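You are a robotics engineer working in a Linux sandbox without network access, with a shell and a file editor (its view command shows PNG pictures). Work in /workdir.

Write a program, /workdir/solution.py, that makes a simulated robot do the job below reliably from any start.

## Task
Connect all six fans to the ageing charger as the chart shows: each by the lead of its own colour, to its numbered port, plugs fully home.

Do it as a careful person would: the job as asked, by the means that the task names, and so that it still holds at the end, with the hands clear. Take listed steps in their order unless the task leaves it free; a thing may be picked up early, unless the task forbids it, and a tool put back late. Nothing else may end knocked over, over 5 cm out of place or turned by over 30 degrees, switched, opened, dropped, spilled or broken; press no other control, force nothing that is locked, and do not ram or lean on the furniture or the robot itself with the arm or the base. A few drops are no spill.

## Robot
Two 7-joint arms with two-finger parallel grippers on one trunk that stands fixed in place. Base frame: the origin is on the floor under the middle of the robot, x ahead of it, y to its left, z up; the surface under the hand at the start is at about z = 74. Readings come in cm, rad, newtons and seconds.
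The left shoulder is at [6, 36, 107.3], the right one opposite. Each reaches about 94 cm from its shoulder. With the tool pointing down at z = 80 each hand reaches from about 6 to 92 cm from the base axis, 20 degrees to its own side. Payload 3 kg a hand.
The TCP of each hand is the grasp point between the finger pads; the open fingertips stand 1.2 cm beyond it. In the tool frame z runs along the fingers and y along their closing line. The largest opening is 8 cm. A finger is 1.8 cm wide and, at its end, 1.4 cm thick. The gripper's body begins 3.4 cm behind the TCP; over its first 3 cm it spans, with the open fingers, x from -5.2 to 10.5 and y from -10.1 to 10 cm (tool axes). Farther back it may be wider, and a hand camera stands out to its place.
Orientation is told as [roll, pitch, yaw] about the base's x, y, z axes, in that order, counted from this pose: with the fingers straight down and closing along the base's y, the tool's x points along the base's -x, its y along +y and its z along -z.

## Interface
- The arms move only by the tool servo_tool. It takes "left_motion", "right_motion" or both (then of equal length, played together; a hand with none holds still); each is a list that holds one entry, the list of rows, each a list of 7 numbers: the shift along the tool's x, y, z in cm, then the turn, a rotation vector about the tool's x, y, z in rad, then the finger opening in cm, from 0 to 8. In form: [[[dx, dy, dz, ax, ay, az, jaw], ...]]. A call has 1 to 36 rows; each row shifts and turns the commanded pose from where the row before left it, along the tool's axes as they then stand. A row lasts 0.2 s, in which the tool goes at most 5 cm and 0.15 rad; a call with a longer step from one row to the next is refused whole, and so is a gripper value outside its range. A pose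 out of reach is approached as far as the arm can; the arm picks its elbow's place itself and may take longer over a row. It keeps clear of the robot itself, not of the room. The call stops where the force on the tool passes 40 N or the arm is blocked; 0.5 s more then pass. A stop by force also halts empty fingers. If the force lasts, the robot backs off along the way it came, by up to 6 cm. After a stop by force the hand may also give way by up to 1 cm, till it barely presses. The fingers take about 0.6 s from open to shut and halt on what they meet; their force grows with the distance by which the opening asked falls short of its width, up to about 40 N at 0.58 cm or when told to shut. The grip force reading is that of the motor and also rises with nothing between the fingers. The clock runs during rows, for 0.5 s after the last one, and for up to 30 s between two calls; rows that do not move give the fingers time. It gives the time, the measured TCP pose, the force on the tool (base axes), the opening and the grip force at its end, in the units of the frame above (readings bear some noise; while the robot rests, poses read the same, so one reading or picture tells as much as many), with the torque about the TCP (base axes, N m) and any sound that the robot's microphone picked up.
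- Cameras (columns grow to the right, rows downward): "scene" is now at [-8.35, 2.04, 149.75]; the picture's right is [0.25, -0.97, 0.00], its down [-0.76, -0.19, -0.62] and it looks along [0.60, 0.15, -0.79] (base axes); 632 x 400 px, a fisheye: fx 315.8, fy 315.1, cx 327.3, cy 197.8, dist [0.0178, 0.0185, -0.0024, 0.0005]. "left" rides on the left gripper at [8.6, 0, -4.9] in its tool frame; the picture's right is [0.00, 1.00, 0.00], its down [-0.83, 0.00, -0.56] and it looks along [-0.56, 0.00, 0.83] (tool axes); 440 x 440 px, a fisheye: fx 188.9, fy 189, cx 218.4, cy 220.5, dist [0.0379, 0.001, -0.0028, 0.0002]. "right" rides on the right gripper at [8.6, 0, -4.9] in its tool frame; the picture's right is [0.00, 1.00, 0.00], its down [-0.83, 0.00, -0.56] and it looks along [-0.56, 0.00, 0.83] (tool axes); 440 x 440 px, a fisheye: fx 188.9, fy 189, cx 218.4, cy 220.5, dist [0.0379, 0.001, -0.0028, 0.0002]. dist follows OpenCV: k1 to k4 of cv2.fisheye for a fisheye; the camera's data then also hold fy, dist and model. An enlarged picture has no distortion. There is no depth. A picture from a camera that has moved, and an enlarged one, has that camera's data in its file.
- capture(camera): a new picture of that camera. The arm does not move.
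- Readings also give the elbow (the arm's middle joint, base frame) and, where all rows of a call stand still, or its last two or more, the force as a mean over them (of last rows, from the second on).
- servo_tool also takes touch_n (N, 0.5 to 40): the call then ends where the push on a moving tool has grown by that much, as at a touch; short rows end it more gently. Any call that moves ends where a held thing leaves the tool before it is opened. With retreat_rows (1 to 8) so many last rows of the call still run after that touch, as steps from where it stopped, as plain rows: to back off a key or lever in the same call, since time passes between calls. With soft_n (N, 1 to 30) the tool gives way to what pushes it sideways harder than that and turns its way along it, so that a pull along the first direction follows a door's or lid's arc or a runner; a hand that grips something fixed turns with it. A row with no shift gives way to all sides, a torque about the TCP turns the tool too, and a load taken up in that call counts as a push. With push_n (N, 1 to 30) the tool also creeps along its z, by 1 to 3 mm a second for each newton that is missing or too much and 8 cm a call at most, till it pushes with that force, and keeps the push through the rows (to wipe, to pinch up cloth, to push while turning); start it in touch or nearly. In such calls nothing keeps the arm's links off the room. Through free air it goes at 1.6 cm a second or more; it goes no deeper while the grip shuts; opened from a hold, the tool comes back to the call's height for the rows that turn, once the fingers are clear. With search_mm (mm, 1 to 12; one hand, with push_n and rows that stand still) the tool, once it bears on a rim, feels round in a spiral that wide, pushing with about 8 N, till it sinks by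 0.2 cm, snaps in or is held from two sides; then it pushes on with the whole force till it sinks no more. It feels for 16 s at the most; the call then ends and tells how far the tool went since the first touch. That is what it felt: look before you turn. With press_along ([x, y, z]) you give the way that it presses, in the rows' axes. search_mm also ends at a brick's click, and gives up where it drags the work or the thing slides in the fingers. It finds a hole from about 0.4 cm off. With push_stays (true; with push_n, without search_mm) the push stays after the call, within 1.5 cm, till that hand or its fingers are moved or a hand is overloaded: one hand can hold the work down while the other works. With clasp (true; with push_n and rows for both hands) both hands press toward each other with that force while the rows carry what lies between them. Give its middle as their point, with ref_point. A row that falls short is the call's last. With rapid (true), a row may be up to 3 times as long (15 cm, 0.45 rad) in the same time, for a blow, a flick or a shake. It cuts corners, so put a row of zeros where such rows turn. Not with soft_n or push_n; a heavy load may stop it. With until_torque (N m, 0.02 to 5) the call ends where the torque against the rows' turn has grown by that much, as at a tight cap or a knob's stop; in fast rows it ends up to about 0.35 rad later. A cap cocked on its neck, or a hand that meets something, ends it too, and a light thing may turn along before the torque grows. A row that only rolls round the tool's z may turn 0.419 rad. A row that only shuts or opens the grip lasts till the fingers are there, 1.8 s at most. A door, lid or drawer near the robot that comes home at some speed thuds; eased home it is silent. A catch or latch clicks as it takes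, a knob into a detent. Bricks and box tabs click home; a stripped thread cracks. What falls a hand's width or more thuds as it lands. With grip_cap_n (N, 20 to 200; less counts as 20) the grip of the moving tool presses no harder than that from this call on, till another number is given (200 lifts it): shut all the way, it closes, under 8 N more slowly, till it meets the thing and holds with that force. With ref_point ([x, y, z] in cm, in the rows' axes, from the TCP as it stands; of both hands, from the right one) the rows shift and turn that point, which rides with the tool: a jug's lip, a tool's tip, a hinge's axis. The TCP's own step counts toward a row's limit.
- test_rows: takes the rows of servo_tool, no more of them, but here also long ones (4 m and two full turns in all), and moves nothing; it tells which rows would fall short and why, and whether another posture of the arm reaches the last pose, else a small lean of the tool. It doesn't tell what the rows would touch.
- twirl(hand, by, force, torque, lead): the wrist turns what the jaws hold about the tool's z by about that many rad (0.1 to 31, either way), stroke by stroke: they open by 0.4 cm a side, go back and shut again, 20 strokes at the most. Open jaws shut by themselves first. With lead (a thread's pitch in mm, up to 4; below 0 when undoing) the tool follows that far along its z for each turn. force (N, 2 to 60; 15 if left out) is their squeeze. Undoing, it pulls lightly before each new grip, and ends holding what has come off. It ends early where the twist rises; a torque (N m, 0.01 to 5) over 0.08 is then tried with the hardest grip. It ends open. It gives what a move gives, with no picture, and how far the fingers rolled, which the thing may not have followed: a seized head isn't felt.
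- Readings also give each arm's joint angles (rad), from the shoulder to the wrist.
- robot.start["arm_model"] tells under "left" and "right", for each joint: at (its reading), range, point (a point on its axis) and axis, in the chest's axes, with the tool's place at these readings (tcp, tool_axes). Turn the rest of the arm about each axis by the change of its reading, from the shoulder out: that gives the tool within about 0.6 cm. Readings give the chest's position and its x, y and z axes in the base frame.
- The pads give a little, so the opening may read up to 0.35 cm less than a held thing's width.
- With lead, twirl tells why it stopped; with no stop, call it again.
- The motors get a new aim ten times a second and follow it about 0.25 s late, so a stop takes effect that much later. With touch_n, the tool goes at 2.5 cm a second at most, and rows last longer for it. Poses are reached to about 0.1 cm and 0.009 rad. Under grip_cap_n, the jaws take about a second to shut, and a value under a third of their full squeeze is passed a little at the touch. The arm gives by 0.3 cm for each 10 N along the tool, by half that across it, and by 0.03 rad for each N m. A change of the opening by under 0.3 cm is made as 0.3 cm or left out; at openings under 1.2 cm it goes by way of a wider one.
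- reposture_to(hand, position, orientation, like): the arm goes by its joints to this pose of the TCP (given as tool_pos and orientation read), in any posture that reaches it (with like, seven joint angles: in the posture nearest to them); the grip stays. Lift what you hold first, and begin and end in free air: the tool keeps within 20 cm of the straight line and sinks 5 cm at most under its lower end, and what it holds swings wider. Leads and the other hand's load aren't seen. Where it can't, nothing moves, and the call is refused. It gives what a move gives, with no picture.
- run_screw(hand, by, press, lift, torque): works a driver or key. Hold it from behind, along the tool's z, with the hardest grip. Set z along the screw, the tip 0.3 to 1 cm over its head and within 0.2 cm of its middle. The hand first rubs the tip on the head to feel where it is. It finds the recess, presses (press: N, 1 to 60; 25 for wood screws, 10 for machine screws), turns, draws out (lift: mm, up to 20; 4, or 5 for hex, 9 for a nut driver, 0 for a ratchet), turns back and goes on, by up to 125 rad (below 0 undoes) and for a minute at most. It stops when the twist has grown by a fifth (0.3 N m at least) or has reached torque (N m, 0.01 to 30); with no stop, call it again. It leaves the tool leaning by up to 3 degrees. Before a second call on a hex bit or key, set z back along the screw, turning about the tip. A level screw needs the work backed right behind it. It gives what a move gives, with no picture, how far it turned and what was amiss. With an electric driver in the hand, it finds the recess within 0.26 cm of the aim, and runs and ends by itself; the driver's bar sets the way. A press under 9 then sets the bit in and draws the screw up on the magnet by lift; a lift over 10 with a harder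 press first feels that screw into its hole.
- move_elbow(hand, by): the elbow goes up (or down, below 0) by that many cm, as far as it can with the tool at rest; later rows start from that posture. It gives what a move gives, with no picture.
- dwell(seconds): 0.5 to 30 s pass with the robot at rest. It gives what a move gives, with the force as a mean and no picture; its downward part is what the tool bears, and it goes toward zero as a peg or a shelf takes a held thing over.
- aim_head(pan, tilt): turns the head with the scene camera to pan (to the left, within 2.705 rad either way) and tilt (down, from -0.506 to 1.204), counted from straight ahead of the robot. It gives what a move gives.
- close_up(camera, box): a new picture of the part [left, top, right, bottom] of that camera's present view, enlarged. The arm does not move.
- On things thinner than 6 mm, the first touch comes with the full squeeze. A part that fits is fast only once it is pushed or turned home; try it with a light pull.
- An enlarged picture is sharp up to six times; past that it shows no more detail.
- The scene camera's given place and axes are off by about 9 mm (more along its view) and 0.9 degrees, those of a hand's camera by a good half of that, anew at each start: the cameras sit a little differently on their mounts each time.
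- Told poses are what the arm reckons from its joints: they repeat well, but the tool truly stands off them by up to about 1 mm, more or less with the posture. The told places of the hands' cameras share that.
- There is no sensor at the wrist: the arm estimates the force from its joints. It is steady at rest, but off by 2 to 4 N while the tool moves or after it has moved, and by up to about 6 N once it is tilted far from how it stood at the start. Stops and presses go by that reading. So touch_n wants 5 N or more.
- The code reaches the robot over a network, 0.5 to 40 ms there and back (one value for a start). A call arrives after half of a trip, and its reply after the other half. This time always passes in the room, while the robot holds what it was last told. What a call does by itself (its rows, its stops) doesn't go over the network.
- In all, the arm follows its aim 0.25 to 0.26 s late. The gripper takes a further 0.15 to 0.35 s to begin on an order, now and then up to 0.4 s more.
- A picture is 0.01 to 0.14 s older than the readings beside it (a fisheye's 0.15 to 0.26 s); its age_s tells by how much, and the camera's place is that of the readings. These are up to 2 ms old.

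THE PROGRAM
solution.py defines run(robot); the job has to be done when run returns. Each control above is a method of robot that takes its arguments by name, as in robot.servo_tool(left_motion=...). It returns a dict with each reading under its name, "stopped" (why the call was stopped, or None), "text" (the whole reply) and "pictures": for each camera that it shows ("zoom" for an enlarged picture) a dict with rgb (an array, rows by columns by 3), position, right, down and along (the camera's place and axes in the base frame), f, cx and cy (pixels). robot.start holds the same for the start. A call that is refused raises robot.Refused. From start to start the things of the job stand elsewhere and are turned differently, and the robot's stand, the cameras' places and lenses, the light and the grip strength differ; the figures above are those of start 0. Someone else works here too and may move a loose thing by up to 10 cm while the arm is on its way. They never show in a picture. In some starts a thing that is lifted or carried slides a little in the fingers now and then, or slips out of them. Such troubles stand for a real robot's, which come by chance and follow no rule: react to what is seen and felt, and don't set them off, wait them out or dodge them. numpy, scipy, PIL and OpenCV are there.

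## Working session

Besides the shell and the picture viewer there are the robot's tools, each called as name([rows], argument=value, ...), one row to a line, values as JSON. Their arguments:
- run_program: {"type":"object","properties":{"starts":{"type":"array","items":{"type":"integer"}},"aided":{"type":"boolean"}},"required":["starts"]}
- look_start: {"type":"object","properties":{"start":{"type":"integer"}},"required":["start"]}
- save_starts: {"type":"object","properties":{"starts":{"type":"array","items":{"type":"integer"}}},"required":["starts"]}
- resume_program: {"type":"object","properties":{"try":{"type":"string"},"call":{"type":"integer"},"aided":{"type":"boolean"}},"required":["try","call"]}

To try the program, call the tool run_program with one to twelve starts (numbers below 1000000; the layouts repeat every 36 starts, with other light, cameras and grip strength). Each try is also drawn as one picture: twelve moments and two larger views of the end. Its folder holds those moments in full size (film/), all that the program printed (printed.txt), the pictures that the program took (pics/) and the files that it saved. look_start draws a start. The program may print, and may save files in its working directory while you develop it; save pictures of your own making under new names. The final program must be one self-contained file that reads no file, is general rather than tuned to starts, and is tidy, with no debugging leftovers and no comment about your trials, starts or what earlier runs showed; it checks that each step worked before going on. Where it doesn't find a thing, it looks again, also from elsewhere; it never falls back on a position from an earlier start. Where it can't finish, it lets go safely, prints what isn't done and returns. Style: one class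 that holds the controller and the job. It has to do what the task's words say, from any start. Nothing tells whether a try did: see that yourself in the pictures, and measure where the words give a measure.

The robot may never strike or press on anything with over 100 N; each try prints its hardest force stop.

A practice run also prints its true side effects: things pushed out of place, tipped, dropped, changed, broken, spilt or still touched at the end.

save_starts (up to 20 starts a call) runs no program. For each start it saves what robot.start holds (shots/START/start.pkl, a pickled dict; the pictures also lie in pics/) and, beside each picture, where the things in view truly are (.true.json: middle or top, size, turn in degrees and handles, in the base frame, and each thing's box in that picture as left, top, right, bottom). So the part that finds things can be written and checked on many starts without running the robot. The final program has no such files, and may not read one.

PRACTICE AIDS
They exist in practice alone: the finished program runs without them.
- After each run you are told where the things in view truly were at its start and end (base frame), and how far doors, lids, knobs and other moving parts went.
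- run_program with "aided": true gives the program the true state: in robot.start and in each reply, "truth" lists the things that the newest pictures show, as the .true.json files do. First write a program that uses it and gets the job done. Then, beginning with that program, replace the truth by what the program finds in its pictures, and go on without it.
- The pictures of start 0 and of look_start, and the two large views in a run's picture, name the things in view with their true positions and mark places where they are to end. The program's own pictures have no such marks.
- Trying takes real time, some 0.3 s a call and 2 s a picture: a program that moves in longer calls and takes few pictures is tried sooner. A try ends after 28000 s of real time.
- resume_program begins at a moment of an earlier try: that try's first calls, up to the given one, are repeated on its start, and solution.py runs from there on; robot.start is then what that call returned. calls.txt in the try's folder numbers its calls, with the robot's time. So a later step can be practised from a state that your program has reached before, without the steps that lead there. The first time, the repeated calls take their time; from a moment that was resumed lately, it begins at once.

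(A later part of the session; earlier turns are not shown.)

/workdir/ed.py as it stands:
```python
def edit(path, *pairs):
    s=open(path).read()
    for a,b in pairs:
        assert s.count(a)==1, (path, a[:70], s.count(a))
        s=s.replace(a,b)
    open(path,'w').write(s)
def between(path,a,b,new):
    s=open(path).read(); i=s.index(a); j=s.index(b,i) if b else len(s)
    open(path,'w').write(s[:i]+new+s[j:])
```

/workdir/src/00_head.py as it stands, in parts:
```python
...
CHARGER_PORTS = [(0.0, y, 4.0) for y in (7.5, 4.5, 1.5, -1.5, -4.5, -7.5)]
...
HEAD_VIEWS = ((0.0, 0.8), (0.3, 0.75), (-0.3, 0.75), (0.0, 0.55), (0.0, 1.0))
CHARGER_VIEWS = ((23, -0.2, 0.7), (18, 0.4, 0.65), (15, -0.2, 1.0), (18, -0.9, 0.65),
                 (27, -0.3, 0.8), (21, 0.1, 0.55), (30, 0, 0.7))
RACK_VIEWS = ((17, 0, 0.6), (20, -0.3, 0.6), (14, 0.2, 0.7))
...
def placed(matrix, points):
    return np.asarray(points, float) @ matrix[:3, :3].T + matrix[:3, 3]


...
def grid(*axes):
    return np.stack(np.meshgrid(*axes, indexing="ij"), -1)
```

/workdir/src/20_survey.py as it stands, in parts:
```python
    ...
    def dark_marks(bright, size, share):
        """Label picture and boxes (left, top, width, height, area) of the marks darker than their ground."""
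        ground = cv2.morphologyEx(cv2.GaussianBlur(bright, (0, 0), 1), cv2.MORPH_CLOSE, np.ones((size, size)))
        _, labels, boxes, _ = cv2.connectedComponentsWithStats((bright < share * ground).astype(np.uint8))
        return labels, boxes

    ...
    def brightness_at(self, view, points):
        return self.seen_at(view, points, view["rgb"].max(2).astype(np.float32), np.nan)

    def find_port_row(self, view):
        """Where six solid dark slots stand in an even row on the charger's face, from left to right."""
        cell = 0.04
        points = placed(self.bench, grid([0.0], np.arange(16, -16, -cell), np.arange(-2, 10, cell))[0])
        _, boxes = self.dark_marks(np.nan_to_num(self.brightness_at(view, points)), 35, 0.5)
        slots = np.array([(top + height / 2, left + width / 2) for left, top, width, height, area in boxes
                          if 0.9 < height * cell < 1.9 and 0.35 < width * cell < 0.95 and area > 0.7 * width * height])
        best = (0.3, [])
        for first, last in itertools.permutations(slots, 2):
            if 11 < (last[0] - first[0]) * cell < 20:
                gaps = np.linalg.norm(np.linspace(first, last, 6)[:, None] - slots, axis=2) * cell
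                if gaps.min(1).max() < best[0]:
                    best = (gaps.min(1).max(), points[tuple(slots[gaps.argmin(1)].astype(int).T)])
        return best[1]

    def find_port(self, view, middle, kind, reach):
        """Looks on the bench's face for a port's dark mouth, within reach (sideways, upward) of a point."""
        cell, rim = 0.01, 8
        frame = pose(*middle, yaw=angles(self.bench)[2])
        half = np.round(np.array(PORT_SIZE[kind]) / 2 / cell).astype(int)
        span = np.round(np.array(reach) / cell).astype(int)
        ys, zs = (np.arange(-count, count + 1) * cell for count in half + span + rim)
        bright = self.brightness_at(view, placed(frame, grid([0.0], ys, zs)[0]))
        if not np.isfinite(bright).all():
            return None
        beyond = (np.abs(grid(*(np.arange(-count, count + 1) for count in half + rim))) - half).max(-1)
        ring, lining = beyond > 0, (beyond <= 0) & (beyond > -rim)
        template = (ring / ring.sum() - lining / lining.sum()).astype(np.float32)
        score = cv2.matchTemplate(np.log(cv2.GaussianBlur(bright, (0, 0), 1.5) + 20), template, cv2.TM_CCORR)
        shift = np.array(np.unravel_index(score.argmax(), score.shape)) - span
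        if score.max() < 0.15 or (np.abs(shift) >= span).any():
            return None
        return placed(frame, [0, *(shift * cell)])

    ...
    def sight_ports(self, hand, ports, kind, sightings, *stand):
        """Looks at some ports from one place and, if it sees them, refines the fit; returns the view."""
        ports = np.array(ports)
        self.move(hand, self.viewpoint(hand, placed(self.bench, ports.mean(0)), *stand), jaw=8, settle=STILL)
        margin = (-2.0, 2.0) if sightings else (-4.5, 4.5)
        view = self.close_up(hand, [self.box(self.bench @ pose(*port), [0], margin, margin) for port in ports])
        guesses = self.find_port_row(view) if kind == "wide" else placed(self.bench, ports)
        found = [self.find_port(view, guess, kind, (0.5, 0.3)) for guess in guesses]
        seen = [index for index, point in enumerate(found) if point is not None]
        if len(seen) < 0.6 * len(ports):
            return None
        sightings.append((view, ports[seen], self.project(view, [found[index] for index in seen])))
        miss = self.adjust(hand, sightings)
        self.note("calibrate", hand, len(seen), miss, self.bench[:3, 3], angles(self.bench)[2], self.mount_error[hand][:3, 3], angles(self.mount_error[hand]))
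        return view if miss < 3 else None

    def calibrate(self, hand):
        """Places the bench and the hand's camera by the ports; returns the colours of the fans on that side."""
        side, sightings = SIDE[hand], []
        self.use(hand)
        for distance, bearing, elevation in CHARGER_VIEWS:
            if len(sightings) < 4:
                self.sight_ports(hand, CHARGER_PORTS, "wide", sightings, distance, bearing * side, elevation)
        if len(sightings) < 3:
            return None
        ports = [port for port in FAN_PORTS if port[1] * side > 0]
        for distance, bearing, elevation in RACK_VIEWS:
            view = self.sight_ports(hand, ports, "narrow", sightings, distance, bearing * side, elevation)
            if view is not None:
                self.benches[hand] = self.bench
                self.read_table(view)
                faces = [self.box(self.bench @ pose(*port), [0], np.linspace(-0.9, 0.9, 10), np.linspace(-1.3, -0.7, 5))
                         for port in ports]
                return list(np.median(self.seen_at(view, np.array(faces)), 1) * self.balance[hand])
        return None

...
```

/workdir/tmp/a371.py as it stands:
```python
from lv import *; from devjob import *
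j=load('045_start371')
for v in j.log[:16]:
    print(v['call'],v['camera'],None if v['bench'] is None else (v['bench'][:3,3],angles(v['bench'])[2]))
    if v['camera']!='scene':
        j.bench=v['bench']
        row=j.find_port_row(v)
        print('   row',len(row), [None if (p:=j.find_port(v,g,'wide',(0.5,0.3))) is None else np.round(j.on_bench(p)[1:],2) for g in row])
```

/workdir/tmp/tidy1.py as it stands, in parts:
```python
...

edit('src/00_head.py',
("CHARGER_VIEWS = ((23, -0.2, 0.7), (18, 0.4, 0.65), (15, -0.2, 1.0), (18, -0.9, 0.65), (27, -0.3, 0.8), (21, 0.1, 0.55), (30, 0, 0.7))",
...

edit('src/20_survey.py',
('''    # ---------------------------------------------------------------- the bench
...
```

View /workdir/tmp/m.png

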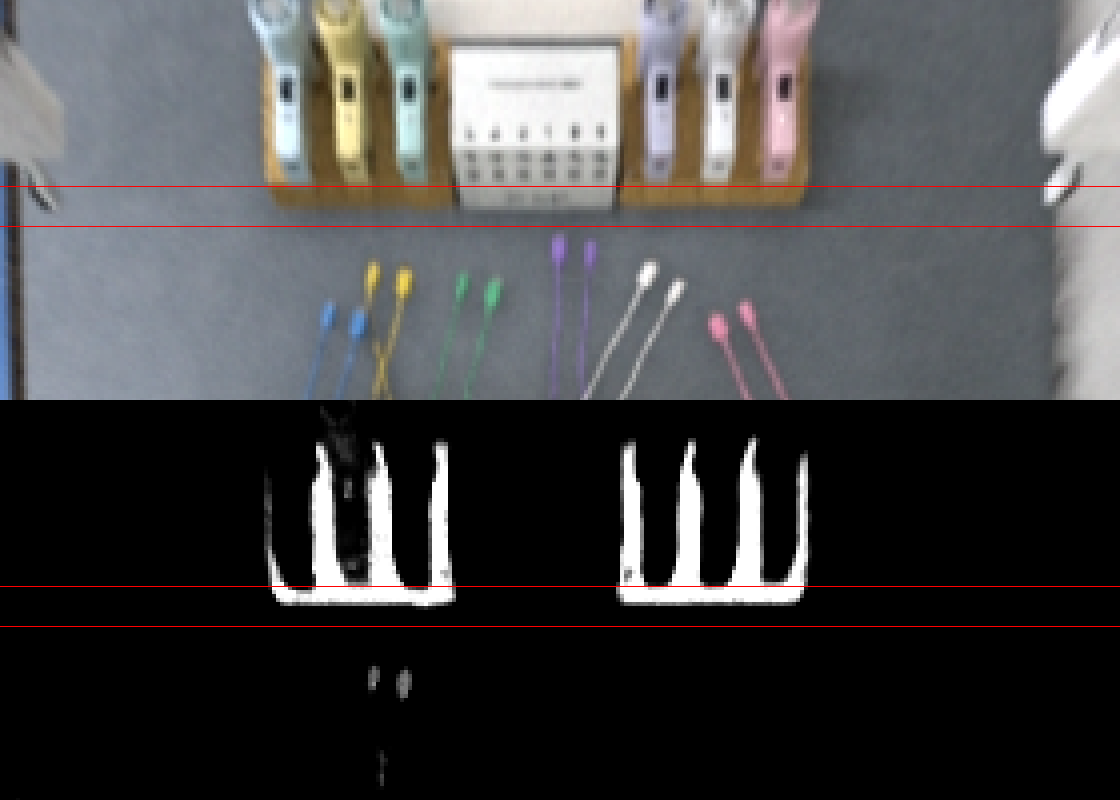

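```bash
cd /workdir && python3 - <<'E'
from ed import *
edit('src/00_head.py',("""CHARGER_VIEWS = ((23, -0.2, 0.7), (18, 0.4, 0.65), (15, -0.2, 1.0), (18, -0.9, 0.65),
                 (27, -0.3, 0.8), (21, 0.1, 0.55), (30, 0, 0.7))""","""CHARGER_VIEWS = ((30, 0, 0.7), (23, -0.2, 0.7), (18, 0.4, 0.65), (15, -0.2, 1.0), (18, -0.9, 0.65),
                 (27, -0.3, 0.8), (21, 0.1, 0.55), (25, 0.3, 0.6))"""))
between('src/20_survey.py','    def find_port_row(','    def find_port(','''    def find_port_row(self, view):
        """Where six solid dark slots stand in an even row on the charger's face, from left to right."""
        cell, best = 0.04, (np.inf, [])
        for depth in range(-8, 9, 2):
            points = placed(self.bench, grid([depth], np.arange(17, -17, -cell), np.arange(0, 8, cell))[0])
            _, boxes = self.dark_marks(np.nan_to_num(self.brightness_at(view, points)), 35, 0.5)
            _, _, heights, widths, areas = (boxes * [1, 1, cell, cell, cell ** 2]).T
            solid = (np.abs(widths - 1.4) < 0.5) & (np.abs(heights - 0.65) < 0.3) & (areas > 0.7 * widths * heights)
            slots = boxes[solid, 1::-1] + boxes[solid, 3:1:-1] / 2
            for first, last in itertools.permutations(slots, 2):
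                gaps = np.linalg.norm(np.linspace(first, last, 6)[:, None] - slots, axis=2) * cell
                stretch = abs((last[0] - first[0]) * cell - 15)
                if gaps.min(1).max() < 0.3 and stretch < min(best[0], 3):
                    best = stretch, points[tuple(slots[gaps.argmin(1)].astype(int).T)]
        return best[1]

''')
edit('src/20_survey.py',("(-2.0, 2.0) if sightings else (-4.5, 4.5)","(-2.0, 2.0) if sightings else (-8.0, 8.0)"),
("""            if len(sightings) < 4:
                self.sight_ports(hand, CHARGER_PORTS, "wide", sightings, distance, bearing * side, elevation)
        if len(sightings) < 3:""","""            if len(sightings) < 5:
                stand = distance if sightings else 30, bearing * side, elevation
                self.sight_ports(hand, CHARGER_PORTS, "wide", sightings, *stand)
        if len(sightings) < 3:"""))
E
cat ed.py; sed -n '/def find_port_row/,/def find_port(/p' src/20_survey.py; ./build.sh t3.py; PYTHONPATH=$PYTHONPATH:. python3 tmp/a371.py
```

```text
def edit(path, *pairs):
    s=open(path).read()
    for a,b in pairs:
        assert s.count(a)==1, (path, a[:70], s.count(a))
        s=s.replace(a,b)
    open(path,'w').write(s)
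def between(path,a,b,new):
    s=open(path).read(); i=s.index(a); j=s.index(b,i) if b else len(s)
    open(path,'w').write(s[:i]+new+s[j:])
    def find_port_row(self, view):
        """Where six solid dark slots stand in an even row on the charger's face, from left to right."""
        cell, best = 0.04, (np.inf, [])
        for depth in range(-8, 9, 2):
            points = placed(self.bench, grid([depth], np.arange(17, -17, -cell), np.arange(0, 8, cell))[0])
            _, boxes = self.dark_marks(np.nan_to_num(self.brightness_at(view, points)), 35, 0.5)
            _, _, heights, widths, areas = (boxes * [1, 1, cell, cell, cell ** 2]).T
            solid = (np.abs(widths - 1.4) < 0.5) & (np.abs(heights - 0.65) < 0.3) & (areas > 0.7 * widths * heights)
            slots = boxes[solid, 1::-1] + boxes[solid, 3:1:-1] / 2
            for first, last in itertools.permutations(slots, 2):
                gaps = np.linalg.norm(np.linspace(first, last, 6)[:, None] - slots, axis=2) * cell
                stretch = abs((last[0] - first[0]) * cell - 15)
                if gaps.min(1).max() < 0.3 and stretch < min(best[0], 3):
                    best = stretch, points[tuple(slots[gaps.argmin(1)].astype(int).T)]
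        return best[1]

    def find_port(self, view, middle, kind, reach):
4 scene None
5 scene (array([73.,  3., 74.]), np.float64(0.0))
7 left (array([73.,  3., 74.]), np.float64(0.0))
   row 6 [array([6.48, 5.07]), array([3.63, 5.06]), array([0.8 , 5.06]), array([-2.04,  5.03]), array([-4.89,  5.03]), array([-7.76,  5.05])]
9 left (array([73.,  3., 74.]), np.float64(0.0))
   row 6 [array([5.47, 5.04]), array([2.74, 5.03]), array([-0.03,  5.02]), array([-2.81,  5.01]), array([-5.58,  5.02]), array([-8.36,  5.  ])]
11 left (array([73.,  3., 74.]), np.float64(0.0))
   row 0 []
13 left (array([73.,  3., 74.]), np.float64(0.0))
   row 0 []
15 left (array([73.,  3., 74.]), np.float64(0.0))
   row 6 [array([6.6 , 5.32]), array([3.76, 5.32]), array([0.92, 5.31]), array([-1.94,  5.3 ]), array([-4.79,  5.3 ]), array([-7.63,  5.3 ])]
17 left (array([73.,  3., 74.]), np.float64(0.0))
   row 6 [array([6.14, 4.71]), array([3.28, 4.71]), array([0.43, 4.7 ]), array([-2.45,  4.7 ]), array([-5.32,  4.7 ]), array([-8.19,  4.7 ])]
19 left (array([73.,  3., 74.]), np.float64(0.0))
   row 6 [array([6.29, 4.93]), array([3.39, 4.95]), array([0.5 , 4.94]), array([-2.39,  4.95]), array([-5.29,  4.95]), array([-8.19,  4.93])]
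22 right (array([67.593,  2.071, 74.001]), np.float64(-0.00888296790905835))
   row 6 [array([7.27, 3.99]), array([4.24, 4.03]), array([1.22, 4.06]), array([-1.81,  4.09]), array([-4.82,  4.13]), array([-7.82,  4.16])]
24 right (array([67.496,  1.825, 74.   ]), np.float64(-0.0013465171045206003))
   row 6 [array([7.71, 4.07]), array([4.72, 4.07]), array([1.74, 4.06]), array([-1.24,  4.06]), array([-4.23,  4.06]), array([-7.22,  4.06])]
26 right (array([67.872,  1.828, 74.   ]), np.float64(-0.0018656245828365173))
   row 6 [array([7.56, 3.97]), array([4.56, 3.97]), array([1.55, 3.97]), array([-1.46,  3.97]), array([-4.46,  3.96]), array([-7.46,  3.96])]
28 right (array([67.831,  1.833, 74.   ]), np.float64(-0.0018888018583503076))
   row 6 [array([7.53, 3.94]), array([4.52, 3.95]), array([1.52, 3.95]), array([-1.48,  3.96]), array([-4.48,  3.97]), array([-7.48,  3.98])]
30 right (array([67.82 ,  1.845, 74.001]), np.float64(-0.003939167158486295))
   row 0 []
34 scene (array([67.827,  1.85 , 74.002]), np.float64(-0.002313904122699943))
35 scene (array([73. ,  2.5, 74. ]), np.float64(0.0))
```

```bash
cd /workdir && python3 brief.py -a 045_start365; grep "seat ('blue', 'wide" runs/045_start365/notes.txt
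```

```text
## 045_start365
#29 blue N R s1.00 @-11.4 29.6 0.4 rpy -0.0 -0.0 0.0 | g 0.0 -0.8 0.1 w1.07 | h s1.00 0.84 -0.94 rpy 0.00 -0.01 -0.00 | p 0.25 0.26 13N ok
#57 pink N R s1.00 @-11.5 -23.8 0.4 rpy 0.0 -0.0 0.5 | g 0.0 -0.8 0.1 w1.07 | h s1.00 0.80 -0.96 rpy 0.00 -0.02 -0.00 | p 0.24 0.24 15N ok
#84 yellow N R s1.00 @-9.0 16.4 0.3 rpy 0.0 0.0 0.2 | g 0.0 -0.8 0.1 w1.07 | h s1.00 0.82 -0.97 rpy -0.00 -0.02 -0.00 | p 0.24 0.24 13N ok
#111 green N R s1.00 @-9.2 6.5 0.4 rpy 0.1 -0.0 0.1 | g 0.0 -0.8 0.1 w1.07 | h s1.00 0.85 -0.96 rpy -0.00 -0.01 0.00 | p 0.21 0.21 13N ok
#138 green W R s1.00 @-8.9 2.3 0.4 rpy 0.0 0.0 0.2 | g 0.1 -0.7 0.1 w1.51 | h s1.00 0.74 -0.92 rpy 0.01 0.00 -0.00 | p 0.14 0.14 13N ok
#166 white N R s1.00 @-10.1 -12.1 0.4 rpy 0.0 0.0 -0.4 | g 0.0 -0.8 0.1 w1.07 | h s1.00 0.79 -0.98 rpy 0.00 -0.02 -0.00 | p 0.25 0.25 13N ok
#193 purple N R s1.00 @-7.1 -5.3 0.4 rpy 0.0 0.1 -0.1 | g 0.1 -0.4 0.2 w1.07 | h s1.00 0.44 -0.92 rpy -0.00 -0.03 0.00 | p 0.24 0.24 13N ok
#220 purple W R s1.00 @-5.7 -1.5 0.4 rpy 0.0 0.0 -0.2 | g 0.0 -1.1 0.1 w1.51 | h s1.00 1.08 -0.87 rpy 0.00 0.00 -0.00 | p 0.08 0.08 15N ok
#248 white W R s0.94 @-6.1 -9.9 0.4 rpy 0.0 0.0 -0.4 | g 0.0 -1.1 0.1 entry 0.0 -0.5 w1.51 | h s1.00 1.10 -0.93 rpy -0.00 -0.01 0.00 | p 0.10 0.10 14N ok
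#282 yellow W R s1.00 @-8.2 12.4 0.4 rpy 0.0 0.0 0.3 | g 0.0 -1.8 0.1 entry -0.0 -0.0 w1.51 | h s1.00 1.90 -0.85 rpy -0.00 -0.01 -0.00 | p 0.09 0.09 12N ok
#317 blue W R s1.00 @-11.3 25.5 0.4 rpy 0.1 0.0 0.1 | g 0.0 -1.8 0.1 w1.51 | h s1.00 1.90 -0.82 rpy -0.00 -0.01 -0.01 | p -0.09 -0.02 24N ok
#347 pink W R s1.00 @-13.6 -20.3 0.4 rpy -0.0 0.0 0.5 | g 0.0 -1.8 0.1 w1.51 unhook-0.6 | h s1.00 1.88 -0.93 rpy -0.00 -0.01 -0.01 | p 0.07 0.07 13N ok [press grew 0.10] [press purw -0.66] [press yelw 0.10]
496 #386 seat ('blue', 'wide') 1.0 [-0.132  0.005 -0.087] [-0.021  0.053 -0.009]
574 #443 seat ('blue', 'wide') 1.0 [-0.117 -0.003 -0.085] [-0.003  0.045 -0.007]
```

```bash
cd /workdir && sed -n '/#317 =====/,$p' runs/045_start365/notes.txt | cut -c1-170; tail -30 runs/045_start365/printed.txt | cut -c1-400
```

```text
401 #317 ===== ('blue', 'wide') 139.49 132.9
410 #325 inspect ('blue', 'wide') right 1.0 [-11.288  25.469   0.397] [0.052 0.011 0.148]
410 #325 grip (np.float64(0.0), -1.8, np.float64(0.13), np.float64(2.44), np.True_, array([-0.052,  0.   , -0.   ]))
410 #325 entry None
416 #328 down [-0.006  0.011 -0.02 ] [-0.015 -0.009 -0.06 ]
417 #329 took 1.51 [ 1.818 -0.    -0.846]
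417 #329 unhook 0.0
423 #333 held 1.0 1.51 [ 1.899 -0.01  -0.822] [-0.002 -0.014 -0.007] prior [ 1.818 -0.    -0.846] [-0.    -0.003 -0.   ]
423 #333 mouth [0.   0.   0.01]
426 #335 step -0.9 [-0.928  0.009 -0.012] -0.002 [-0.9 -0.3 -1.4] False
427 #336 step -0.65 [-0.698  0.047 -0.019] -0.002 [-2.8  0.5 -0.6] False
428 #337 step -0.4 [-0.588  0.026 -0.027] 0.0 [-5.7 -0.5  0. ] False
430 #338 step -0.15 [-0.428  0.005  0.005] 0.0 [-9.3 -1.4  0.3] False
431 #339 step 0.1 [-0.318  0.005  0.007] 0.002 [-14.2  -2.    2.3] False
432 #340 step 0.35 [-0.187  0.054 -0.032] 0.003 [-16.8  -1.8   3.1] False
433 #341 step 0.6 [-0.087  0.043 -0.06 ] 0.007 [-19.   -0.4   2.5] False
434 #342 step 0.85 [-0.017  0.082 -0.049] 0.009 [-24.   -0.6   4.3] True
434 #342 push [np.float64(-0.08812310711469189), np.float64(23.999771720823553)] [-0.017  0.082 -0.049] [-24.   -0.6   4.3] snap
440 #347 pads [0. 0.]
440 #347 ===== ('pink', 'wide') 139.49 131.69
450 #355 inspect ('pink', 'wide') right 1.0 [-13.562 -20.314   0.427] [-0.022  0.008  0.47 ]
450 #355 grip (np.float64(0.0), -1.8, np.float64(0.13), np.float64(2.42), np.True_, array([ 0.022,  0.   , -0.   ]))
450 #355 entry None
456 #358 down [-0.024  0.     0.006] [-0.041  0.02   0.053]
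457 #359 took 1.51 [ 1.842 -0.005 -0.935]
457 #359 unhook -0.641
462 #363 held 1.0 1.51 [ 1.877 -0.02  -0.925] [-0.002 -0.005 -0.014] prior [ 1.842 -0.005 -0.935] [ 0.    -0.001 -0.005]
462 #363 mouth [0.   0.01 0.03]
465 #365 step -0.9 [-0.899  0.028  0.019] 0.002 [ 0.2 -1.4 -0.1] False
466 #366 step -0.65 [-0.699  0.035  0.04 ] -0.0 [-3.3 -0.5  2.1] False
468 #367 step -0.4 [-0.629  0.024  0.03 ] -0.0 [-7.3 -1.1  3.3] False
469 #368 step -0.15 [-0.47  -0.018 -0.009] 0.004 [-9.2 -0.8  3.2] False
470 #369 step 0.1 [-0.359  0.01  -0.139] 0.007 [-12.9  -1.9   3. ] False
471 #370 step 0.35 [ 0.031  0.005 -0.117] 0.008 [-7.4 -1.7 -0.3] True
473 #371 step 0.6 [ 0.071  0.004 -0.096] 0.013 [-12.6  -2.1  -0.5] True
473 #371 push [np.float64(0.07040188574383174), np.float64(12.899281614716577)] [ 0.071  0.004 -0.096] [-12.6  -2.1  -0.5] snap
478 #376 pads [0. 0.]
487 #381 seat ('blue', 'narrow') 1.0 [0.082 0.041 0.029] [ 0.027 -0.04  -0.027]
487 #381 seat ('green', 'narrow') 1.0 [ 0.064 -0.022 -0.058] [-0.029  0.031 -0.017]
487 #381 seat ('yellow', 'narrow') 1.0 [ 0.062 -0.002 -0.049] [-0.045  0.02  -0.003]
496 #386 seat ('blue', 'wide') 1.0 [-0.132  0.005 -0.087] [-0.021  0.053 -0.009]
496 #386 seat ('white', 'wide') 1.0 [ 0.022 -0.003 -0.051] [ 0.004 -0.012 -0.006]
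496 #386 seat ('green', 'wide') 0.99 [-0.036  0.032  0.042] [-0.055 -0.034 -0.119]
500 #390 seat ('purple', 'wide') 1.0 [-0.041 -0.022  0.009] [ 0.058 -0.053  0.107]
500 #390 seat ('pink', 'wide') 1.0 [ 0.069  0.022 -0.074] [-0.012  0.018  0.004]
500 #390 seat ('yellow', 'wide') 1.0 [-0.039  0.037  0.005] [-0.018 -0.006 -0.117]
505 #394 seat ('pink', 'narrow') 1.0 [ 0.07   0.064 -0.005] [-0.002  0.01  -0.   ]
505 #394 seat ('purple', 'narrow') 1.0 [ 0.055 -0.043  0.085] [ 0.054 -0.041 -0.028]
505 #394 seat ('white', 'narrow') 1.0 [ 0.056  0.04  -0.013] [-0.011  0.002  0.001]
512 #398 pressing ('green', 'wide')
514 #399 step -0.25 [-0.257  0.077 -0.012] 0.0 [ 1.6 -0.8 -1.6] False
515 #400 step 0.0 [-0.027  0.047 -0.012] 0.0 [-0.2 -1.3 -1.6] False
517 #401 step 0.25 [-0.007 -0.023 -0.112] 0.004 [-6.9 -2.  -0.7] False
518 #402 step 0.5 [ 0.093 -0.013 -0.022] 0.005 [-9.5 -2.6  0.2] False
519 #403 step 0.75 [ 0.103 -0.003 -0.072] 0.009 [-14.2  -3.2   1.3] False
519 #403 push [np.float64(0.10342022690123646), np.float64(14.198790624539644)] [ 0.103 -0.003 -0.072] [-14.2  -3.2   1.3] None
523 #408 pads [0.005 0.   ]
530 #412 pressing ('purple', 'wide')
532 #413 step -0.25 [-0.681  0.037 -0.162] 0.009 [-11.5  -0.9  -1.7] False
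533 #414 step 0.0 [-0.661  0.037 -0.112] 0.012 [-14.2  -1.   -1.7] False
533 #414 push [np.float64(-0.6609306209062805), np.float64(14.19962137414179)] [-0.661  0.037 -0.112] [-14.2  -1.   -1.7] None
538 #419 pads [0. 0.]
544 #423 pressing ('yellow', 'wide')
546 #424 step -0.25 [-0.263  0.017 -0.032] -0.002 [ 0.3 -1.6 -1.1] False
547 #425 step 0.0 [-0.033 -0.063  0.008] -0.002 [-0.9 -1.  -1.8] False
548 #426 step 0.25 [-0.003 -0.023 -0.042] 0.002 [-5.2 -0.9 -1. ] False
550 #427 step 0.5 [ 0.077 -0.013 -0.082] 0.005 [-10.5  -2.2   0. ] False
551 #428 step 0.75 [ 0.097 -0.003 -0.042] 0.007 [-15.4  -2.5   0.8] False
551 #428 push [np.float64(0.09681874871388838), np.float64(15.399054868403354)] [ 0.097 -0.003 -0.042] [-15.4  -2.5   0.8] None
556 #433 pads [0. 0.]
565 #438 seat ('blue', 'narrow') 1.0 [0.081 0.039 0.031] [ 0.033 -0.044 -0.032]
565 #438 seat ('green', 'narrow') 1.0 [ 0.072 -0.014 -0.058] [-0.032  0.025 -0.014]
565 #438 seat ('yellow', 'narrow') 1.0 [ 0.063  0.004 -0.054] [ 0.006  0.018 -0.001]
574 #443 seat ('blue', 'wide') 1.0 [-0.117 -0.003 -0.085] [-0.003  0.045 -0.007]
574 #443 seat ('white', 'wide') 1.0 [ 0.04  -0.02  -0.063] [ 0.004 -0.011 -0.005]
574 #443 seat ('green', 'wide') 1.0 [ 0.081 -0.025  0.01 ] [-0.033 -0.031 -0.009]
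578 #447 seat ('purple', 'wide') 1.0 [ 0.043  0.025 -0.03 ] [-0.013 -0.038  0.01 ]
578 #447 seat ('pink', 'wide') 1.0 [ 0.066  0.04  -0.054] [-0.009  0.015  0.004]
578 #447 seat ('yellow', 'wide') 1.0 [ 0.045  0.002 -0.003] [-0.004 -0.003  0.013]
584 #451 seat ('pink', 'narrow') 1.0 [0.074 0.068 0.008] [-0.     0.012 -0.003]
584 #451 seat ('purple', 'narrow') 1.0 [ 0.066 -0.03   0.051] [ 0.064 -0.036 -0.027]
584 #451 seat ('white', 'narrow') 1.0 [0.063 0.042 0.003] [ 0.021 -0.002  0.002]
All six fans are connected as the chart shows.
seated 12 attempts 12 real 728
```

```bash
cd /workdir && cat > tmp/outs.py <<'E'
import glob,re,numpy as np
res={'wide':[],'narrow':[]}
for f in sorted(glob.glob('runs/04[2-9]_*/notes.txt')+glob.glob('runs/03[78]_*/notes.txt')+glob.glob('runs/05*/notes.txt')):
    last={}
    for l in open(f):
        m=re.search(r"seat \('(\w+)', '(\w+)'\) (\S+) \[(.*?)\] \[(.*?)\]",l)
        if m: last[m[1],m[2]]=(float(m[3]),*map(float,m[4].split()),*map(float,m[5].split()))
    for k,v in last.items():
        res[k[1]].append((v[1],f[5:-10],k[0],v[0],max(abs(v[5]),abs(v[6]))))
for k,r in res.items():
    r.sort(); a=np.array([x[0] for x in r])
    print(k,len(a),np.percentile(a,[1,5,10,25,50,75,95,99]).round(3))
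    print(r[:16])
E
python3 tmp/outs.py
```

```text
wide 305 [-0.083 -0.022 -0.005  0.014  0.046  0.065  0.087  0.098]
[(-0.134, '045_start384', 'pink', 1.0, 0.017), (-0.117, '045_start365', 'blue', 1.0, 0.045), (-0.108, '038_start42', 'pink', 1.0, 0.036), (-0.084, '037_start44', 'pink', 1.0, 0.031), (-0.071, '037_start41', 'blue', 1.0, 0.015), (-0.061, '045_start366', 'pink', 1.0, 0.021), (-0.058, '038_start84', 'pink', 1.0, 0.018), (-0.039, '042_start196', 'green', 1.0, 0.056), (-0.033, '045_start379', 'green', 0.971, 0.039), (-0.027, '044_start21', 'pink', 1.0, 0.065), (-0.026, '038_start84', 'purple', 1.0, 0.073), (-0.026, '045_start379', 'yellow', 1.0, 0.036), (-0.024, '044_start22', 'purple', 1.0, 0.058), (-0.023, '037_start46', 'blue', 1.0, 0.025), (-0.023, '038_start82', 'white', 1.0, 0.046), (-0.022, '038_start42', 'yellow', 1.0, 0.03)]
narrow 305 [-0.218 -0.022  0.01   0.032  0.051  0.068  0.104  0.125]
[(-0.276, '038_start84', 'white', 1.0, 0.022), (-0.247, '037_start41', 'purple', 1.0, 0.053), (-0.235, '045_start370', 'purple', 1.0, 0.015), (-0.22, '037_start41', 'white', 1.0, 0.05), (-0.181, '038_start50', 'white', 1.0, 0.03), (-0.16, '038_start82', 'pink', 1.0, 0.031), (-0.127, '037_start48', 'white', 1.0, 0.044), (-0.105, '037_start44', 'pink', 1.0, 0.003), (-0.061, '044_start192', 'white', 1.0, 0.033), (-0.059, '037_start38', 'white', 1.0, 0.018), (-0.054, '037_start48', 'purple', 1.0, 0.032), (-0.046, '037_start51', 'pink', 1.0, 0.013), (-0.037, '037_start46', 'purple', 1.0, 0.023), (-0.035, '044_start21', 'purple', 1.0, 0.069), (-0.034, '037_start41', 'green', 1.0, 0.007), (-0.023, '042_start219', 'green', 1.0, 0.031)]
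```

```bash
cd /workdir && python3 brief.py 045_start370 045_start377 | cut -c1-260; tail -5 runs/045_start370/printed.txt
```

```text
## 045_start370
#29 pink N
#44 pink N R s0.76 @-17.5 -35.6 0.1 rpy 1.6 0.0 -3.1 | g 2.8 -0.5 0.2 INDIRECT anchor -21 -31 18 tangled w0.26 | lay -7.5 -41.5 -0.5
#150 pink N R s0.91 @-6.4 -37.0 0.7 rpy 1.3 0.0 -0.2 | g 2.1 0.2 0.1 INDIRECT anchor -1 -46 12 tangled entry 0.0 -0.5 w0.65 | lay -10.4 -29.1 1.0 [#173 stop row 8 ( touch 7]
#177 pink N R s0.83 @-10.4 -29.2 0.7 rpy 1.3 0.1 0.9 | g 3.4 -3.0 0.6 INDIRECT anchor -5 -46 18 tangled entry -0.5 0.0 w0.24 unhook-4.5 | lay -15.2 -22.3 1.2 [PADS 0.21 0.00]
#214 blue N L s1.00 @-4.1 25.5 0.3 rpy 0.0 -0.0 -0.4 | g 2.1 -1.8 0.1 INDIRECT anchor -22 34 18 w1.10 | lay -8.8 31.8 -0.2
#347 green W L s1.00 @-4.5 4.7 0.4 rpy -0.1 0.0 0.9 | g 4.5 -3.0 0.1 INDIRECT skew-0.8 anchor -8 0 6 entry 0.0 0.0 w0.22 | lay -11.9 3.6 0.9
#378 green W L s1.00 @-8.2 6.0 0.7 rpy -0.0 0.3 1.1 | g 2.5 -1.4 0.8 INDIRECT skew-0.3 anchor -10 0 6 w1.54 | lay -12.1 5.3 1.1 [PADS 0.11 0.01]
#443 blue W [#445 fell short right [-2.206 -9.507 -0.129] [0.003 0.067 0.002] [ 0.1 -0.3 0.6]] [#447 fell short right [ 0.023 -0.133 -1.121] [ 0.001 0. -0. ] [ 0.4 -0.2 0.1]] R s0.91 @-5.9 22.0 0.5 rpy -0.0 0.0 -0.5 | g 0.9 -1.8 0.1 skew0.1 entry 0.0 0.5 w1.56
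#518 pink N R s1.00 @-13.8 -19.6 0.7 rpy 1.4 0.1 1.1 | g 2.0 -0.5 0.3 INDIRECT anchor -16 -37 18 tangled w0.65 | lay -14.4 -13.7 1.2 [PADS 0.07 0.01] 
     #560 seat purple n s1.00 -0.21 -0.10 0.05 0.01 0.01
#560 pink W R s1.00 @-9.2 -29.3 0.4 rpy 0.0 0.0 0.6 | g 0.0 -1.8 0.1 w1.54 | h s1.00 1.74 -0.92 rpy 0.00 0.00 0.03 | p -0.43 -0.35 26N FAIL [press pinw 0.07 snap]
#604 pink N
#615 pink N R s1.00 @-14.2 -13.4 0.7 rpy 1.5 0.1 1.0 | g 2.0 -0.5 0.2 INDIRECT anchor -4 -22 18 tangled w0.65 | lay -25.2 -9.2 1.2 
     #657 seat purple n s0.99 -0.22 -0.05 0.01 -0.02 -0.00
#657 pink N R s0.95 @-25.3 -8.5 0.8 rpy -1.5 0.1 1.2 | g 2.0 -0.5 0.4 INDIRECT anchor -14 -17 17 tangled w0.65 | lay -30.9 0.3 1.2
#678 pink N R s0.99 @-30.8 0.9 0.8 rpy 1.5 0.1 1.2 | g 2.0 -0.5 0.3 INDIRECT anchor -20 -12 18 tangled w0.65 | lay -31.7 9.3 1.2
#699 pink N R s0.99 @-31.4 9.9 0.8 rpy -1.5 0.1 1.2 | g 2.0 -0.5 0.3 INDIRECT anchor -24 -6 18 tangled w0.65 | lay -30.2 18.0 1.2
#720 pink N R s0.98 @-29.9 18.5 0.7 rpy 1.5 0.1 1.1 | g 2.0 -0.5 0.3 INDIRECT anchor -24 1 18 tangled w0.65 | lay -22.4 25.8 1.2
#741 pink N R s0.99 @-22.3 26.1 0.7 rpy -1.5 0.1 1.1 | g 2.0 -0.5 0.3 INDIRECT anchor -21 8 18 tangled w0.65 | lay -14.2 30.3 1.2
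#762 pink N R s0.99 @-14.2 30.5 0.7 rpy -1.5 0.1 1.0 | g 2.0 -0.5 0.3 INDIRECT anchor -18 12 18 tangled w0.65 | lay -11.0 30.1 1.0
#783 pink N R s1.00 @-10.7 30.2 0.9 rpy -1.1 0.1 0.9 | g 2.0 -0.5 0.4 INDIRECT anchor -17 12 18 tangled w0.67 | lay -10.8 30.3 1.0
#804 pink N R s1.00 @-10.2 30.5 0.9 rpy -1.1 0.1 0.9 | g 2.0 -0.5 0.4 INDIRECT anchor -17 13 18 tangled w0.67 | lay -17.9 28.5 1.2
#825 pink N R s0.97 @-17.7 28.9 0.7 rpy -1.5 0.1 1.1 | g 2.0 -0.5 0.3 INDIRECT anchor -19 11 18 tangled w0.65 | lay -20.2 27.3 1.2 
     #864 seat purple n s1.00 -0.23 -0.09 0.05 -0.01 -0.01
## 045_start377
#140 blue W L s1.00 @-17.3 20.6 0.4 rpy 0.0 0.0 0.4 | g 2.8 -1.8 0.1 [#151 stop row 6 ( touch 7] down 0.02 -0.09 0.22 w1.51 | h s1.00 1.79 -1.08 rpy 0.00 -0.01 -0.00 | p 0.04 0.04 15N ok
#252 purple N R s1.00 @-5.7 -7.0 0.4 rpy -0.0 0.0 -0.3 | g 4.1 -5.0 0.1 INDIRECT anchor -24 -8 18 w0.29 | lay -12.6 -12.5 -0.3
#275 purple N R s0.93 @-7.2 -15.2 0.8 rpy 0.4 0.1 -0.7 | g 2.6 -0.1 0.7 skew0.2 entry 1.0 -1.0 down -0.04 -0.00 0.17 [#293 stop row 1 ( LIMIT None] w0.25
#301 purple N R s0.85 @-15.8 -8.7 0.2 rpy 1.4 0.2 2.5 | g 3.1 -1.2 0.1 INDIRECT skew0.2 anchor -30 -10 14 tangled entry -0.5 -2.0 w0.29 unhook-3.6 | lay -13.2 0.6 0.6
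#328 purple W
#339 purple W L s0.35 @-13.8 -7.1 -0.7 rpy 0.4 -0.0 1.1
#416 yellow W L s0.94 @-6.9 17.8 0.4 rpy 0.0 0.0 0.6 | g 2.4 -0.5 0.1 INDIRECT skew-0.3 anchor -12 15 5 entry 0.0 -0.0 w1.51 | lay -15.4 4.5 -1.2
Not done: the pink lead is not fully home in its fan.
seated 11 attempts 30 real 1331
```

```bash
cd /workdir && for x in "038_start84 white" "037_start41 purple" "037_start41 white" "045_start370 purple" "038_start50 white" "038_start82 pink" "037_start48 white"; do set -- $x; echo "## $x"; awk -v c="$2" '/=====/{on=($0 ~ c && $0 ~ /narrow/)} (on && /push|held|mouth/) || ($0 ~ "seat ..." c && /narrow/) || ($0 ~ "pressing" && $0 ~ c) || (on && /step/ && /True/) || /heard/ {print}' runs/$1/notes.txt | sed 's/np.float64//g' | cut -c1-170; grep "seat ('$2', 'narrow" runs/$1/notes.txt; done; echo; for x in "045_start384 pink" "038_start42 pink" "037_start44 pink"; do set -- $x; echo "## $x"; awk -v c="$2" '/=====/{on=($0 ~ c && $0 ~ /wide/)} (on && /push|held|mouth/) || ($0 ~ "pressing" && $0 ~ c) || (on && /step/ && /True/) || /heard/ {print}' runs/$1/notes.txt | sed 's/np.float64//g' | cut -c1-170; grep "seat ('$2', 'wide" runs/$1/notes.txt; done
```

```text
## 038_start84 white
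95 #72 held 0.905 1.12 [ 0.661  0.092 -0.872] [ 0.002 -0.027 -0.002] prior [ 0.756  0.    -0.931] [0.    0.003 0.   ]
95 #72 mouth [-0.    0.01 -0.02]
104 #79 step 0.6 [ 0.205  0.007 -0.014] 0.006 [-10.6  -0.6   0.3] True
104 #79 push [(0.20414972451493138), (13.000589757894787)] [ 0.205  0.007 -0.014] [-10.6  -0.6   0.3] snap
514 #406 heard pop
541 #425 seat ('white', 'narrow') 1.0 [-0.253  0.074 -0.036] [0.058 0.021 0.032]
732 #564 seat ('white', 'narrow') 1.0 [-0.26   0.103 -0.055] [-0.021 -0.007 -0.02 ]
778 #596 seat ('white', 'narrow') 1.0 [-0.276  0.099 -0.045] [-0.026 -0.    -0.022]
## 037_start41 purple
264 #210 held 1.0 1.08 [ 0.397  0.052 -0.97 ] [ 0.    -0.009  0.   ] prior [ 0.471  0.    -0.971] [0. 0. 0.]
264 #210 mouth [ 0.    0.   -0.02]
272 #217 step 0.6 [0.126 0.029 0.011] 0.005 [-10.5   1.5   2. ] True
272 #217 push [(0.12629383281789655), (11.699998434617036)] [0.126 0.029 0.011] [-10.5   1.5   2. ] snap
587 #473 heard pop
832 #662 pressing ('purple', 'wide')
475 #385 seat ('purple', 'narrow') 1.0 [-0.202  0.032 -0.011] [ 0.039 -0.036 -0.017]
621 #498 seat ('purple', 'narrow') 1.0 [-0.208  0.006  0.01 ] [ 0.036 -0.028 -0.012]
794 #631 seat ('purple', 'narrow') 1.0 [-0.222  0.003  0.023] [ 0.036 -0.072 -0.016]
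884 #702 seat ('purple', 'narrow') 1.0 [-0.226 -0.     0.045] [ 0.019 -0.045 -0.009]
923 #730 seat ('purple', 'narrow') 1.0 [-0.247 -0.039  0.102] [ 0.013 -0.053 -0.016]
## 037_start41 white
232 #183 held 1.0 1.08 [ 0.778  0.046 -0.959] [ 0.003 -0.032 -0.   ] prior [ 0.782  0.    -0.991] [ 0.    -0.001  0.   ]
232 #183 mouth [-0.    0.01  0.02]
241 #190 step 0.6 [ 0.131 -0.05  -0.016] 0.005 [-9.   0.7  1. ] True
241 #190 push [(0.13031398658494608), (11.999688021715038)] [ 0.131 -0.05  -0.016] [-9.   0.7  1. ] snap
587 #473 heard pop
816 #648 pressing ('white', 'wide')
890 #706 pressing ('white', 'wide')
475 #385 seat ('white', 'narrow') 1.0 [-0.189  0.008 -0.085] [-0.027  0.008 -0.021]
621 #498 seat ('white', 'narrow') 1.0 [-0.196  0.003 -0.053] [-0.016  0.007 -0.027]
794 #631 seat ('white', 'narrow') 1.0 [-0.198  0.016 -0.05 ] [-0.042 -0.004 -0.041]
884 #702 seat ('white', 'narrow') 1.0 [-0.197  0.029 -0.041] [-0.019 -0.001 -0.049]
923 #730 seat ('white', 'narrow') 1.0 [-0.22   0.025  0.009] [-0.045  0.004 -0.05 ]
## 045_start370 purple
159 #111 held 1.0 1.13 [ 0.802  0.07  -0.873] [-0.001 -0.009  0.   ] prior [ 0.806  0.    -0.877] [ 0.    -0.003  0.   ]
159 #111 mouth [0.   0.   0.04]
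167 #118 step 0.6 [0.203 0.005 0.049] 0.007 [-13.1  -0.4   0.7] True
167 #118 push [(0.20349985326227743), (15.900032553765778)] [0.203 0.005 0.049] [-13.1  -0.4   0.7] snap
295 #214 seat ('purple', 'narrow') 1.0 [0.059 0.035 0.036] [ 0.05  -0.019 -0.005]
550 #415 seat ('purple', 'narrow') 1.0 [0.055 0.04  0.033] [ 0.031 -0.017 -0.005]
743 #560 seat ('purple', 'narrow') 1.0 [-0.214 -0.095  0.054] [0.04  0.005 0.005]
882 #657 seat ('purple', 'narrow') 0.99 [-0.224 -0.052  0.007] [ 0.045 -0.018 -0.002]
1184 #864 seat ('purple', 'narrow') 1.0 [-0.235 -0.088  0.048] [ 0.047 -0.015 -0.005]
## 038_start50 white
96 #72 held 0.895 1.11 [ 0.778  0.057 -1.132] [ 0.001 -0.039 -0.001] prior [ 0.794  0.    -1.217] [0.    0.001 0.   ]
96 #72 mouth [0.   0.04 0.04]
105 #79 step 0.6 [ 0.233 -0.007 -0.001] 0.005 [-10.5   0.4   0.2] True
105 #79 push [(0.23316041893994757), (14.499832670832856)] [ 0.233 -0.007 -0.001] [-10.5   0.4   0.2] snap
535 #426 seat ('white', 'narrow') 1.0 [-0.164  0.109 -0.065] [-0.034 -0.011 -0.028]
596 #472 seat ('white', 'narrow') 1.0 [-0.169  0.114 -0.01 ] [-0.003 -0.013 -0.029]
638 #501 seat ('white', 'narrow') 1.0 [-0.181  0.115 -0.037] [-0.005 -0.015 -0.03 ]
## 038_start82 pink
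63 #45 held 1.0 1.07 [ 0.758 -0.044 -0.932] [-0.    -0.019  0.   ] prior [ 0.81  0.   -0.95] [0.    0.001 0.   ]
63 #45 mouth [0.   0.02 0.01]
71 #51 step 0.35 [ 0.179  0.001 -0.011] 0.0 [-8.   0.6  1.9] True
72 #52 step 0.6 [ 0.199  0.001 -0.001] 0.005 [-15.2   0.8   2.7] True
72 #52 push [(0.19850483127849966), (15.201141171818826)] [ 0.199  0.001 -0.001] [-15.2   0.8   2.7] snap
1293 #962 pressing ('pink', 'wide')
640 #489 seat ('pink', 'narrow') 0.991 [-0.185 -0.105  0.014] [-0.001 -0.01   0.065]
764 #576 seat ('pink', 'narrow') 1.0 [-0.162 -0.097  0.002] [ 0.007 -0.018  0.057]
1245 #932 seat ('pink', 'narrow') 1.0 [-0.148 -0.098 -0.023] [ 0.004 -0.011 -0.003]
1328 #987 seat ('pink', 'narrow') 1.0 [-0.16  -0.056  0.064] [ 0.021 -0.031  0.004]
## 037_start48 white
96 #72 held 1.0 1.09 [ 0.748 -0.037 -0.872] [-0.    -0.018 -0.   ] prior [ 0.824  0.    -0.884] [0.    0.002 0.   ]
96 #72 mouth [0.   0.   0.02]
104 #79 step 0.6 [ 0.118 -0.035  0.007] 0.006 [-13.6   2.7   2.6] True
104 #79 push [(0.11856395783536636), (16.900921115594375)] [ 0.118 -0.035  0.007] [-13.6   2.7   2.6] snap
474 #377 pressing ('white', 'wide')
531 #418 heard pop
559 #437 seat ('white', 'narrow') 1.0 [-0.141  0.078 -0.016] [0.026 0.013 0.022]
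822 #641 seat ('white', 'narrow') 1.0 [-0.127  0.193  0.061] [-0.011  0.001 -0.044]

## 045_start384 pink
513 #401 held 1.0 1.54 [ 1.86   0.002 -0.855] [ 0.    -0.018 -0.012] prior [ 1.773  0.004 -0.894] [ 0.    -0.     0.004]
513 #401 mouth [0.   0.02 0.03]
524 #410 step 0.85 [-0.052  0.012 -0.099] 0.019 [-22.2  -1.5   1.3] True
524 #410 push [(-0.10384611332834913), (22.198245190130447)] [-0.052  0.012 -0.099] [-22.2  -1.5   1.3] snap
574 #442 push [(0.042106043826160955), (12.300310860225467)] [ 0.042 -0.012  0.002] [-12.3  -0.2   0.8] None
595 #456 push [(0.07531175164094296), (12.901151239339761)] [ 0.075  0.057 -0.08 ] [-12.9   1.    1.4] None
553 #429 seat ('pink', 'wide') 0.991 [-0.129  0.016 -0.048] [-0.007  0.001  0.018]
622 #475 seat ('pink', 'wide') 1.0 [-0.134  0.04  -0.063] [-0.014  0.002  0.017]
## 038_start42 pink
460 #363 held 1.0 1.52 [ 1.799 -0.024 -0.873] [-0.001  0.004 -0.034] prior [ 1.768  0.    -0.902] [0.   0.02 0.  ]
460 #363 mouth [0.   0.01 0.01]
470 #371 step 0.6 [-0.115 -0.005 -0.007] 0.011 [-23.   -5.8   6.1] True
470 #371 push [(-0.1948610497813107), (22.995379094336755)] [-0.115 -0.005 -0.007] [-23.   -5.8   6.1] snap
521 #403 push [(0.0731216797087956), (14.504068509399994)] [ 0.073  0.017 -0.049] [-14.5   2.    3.1] None
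535 #414 push [(-0.6889686834440588), (16.000581241303607)] [-0.689 -0.084 -0.109] [-16.    0.3   0.8] None
557 #429 push [(0.10557949318326218), (14.800870316298658)] [ 0.106  0.023 -0.07 ] [-14.8   1.1   3. ] None
498 #390 seat ('pink', 'wide') 1.0 [-0.083  0.037 -0.076] [0.    0.035 0.009]
584 #448 seat ('pink', 'wide') 1.0 [-0.108  0.052 -0.024] [-0.019  0.036  0.009]
## 037_start44 pink
476 #377 held 1.0 1.51 [ 1.931 -0.06  -0.891] [-0.013 -0.014 -0.057] prior [ 1.827 -0.002 -0.928] [ 0.     0.008 -0.002]
476 #377 mouth [0.   0.   0.02]
485 #385 step 0.6 [-0.093 -0.017 -0.097] 0.01 [-14.6  -1.8   2.7] True
485 #385 push [(-0.09332886199440264), (14.595643523110473)] [-0.093 -0.017 -0.097] [-14.6  -1.8   2.7] snap
532 #417 push [(0.046791680111629506), (15.89611918136537)] [ 0.047 -0.054 -0.068] [-15.9  -1.6   3.1] None
546 #428 push [(-0.7247540593964857), (14.20067829653464)] [-0.725  0.075 -0.168] [-14.2   0.3   1.5] None
514 #404 seat ('pink', 'wide') 1.0 [-0.081  0.03  -0.032] [-0.016  0.029  0.   ]
573 #447 seat ('pink', 'wide') 1.0 [-0.084  0.024 -0.019] [-0.009  0.031  0.002]
```

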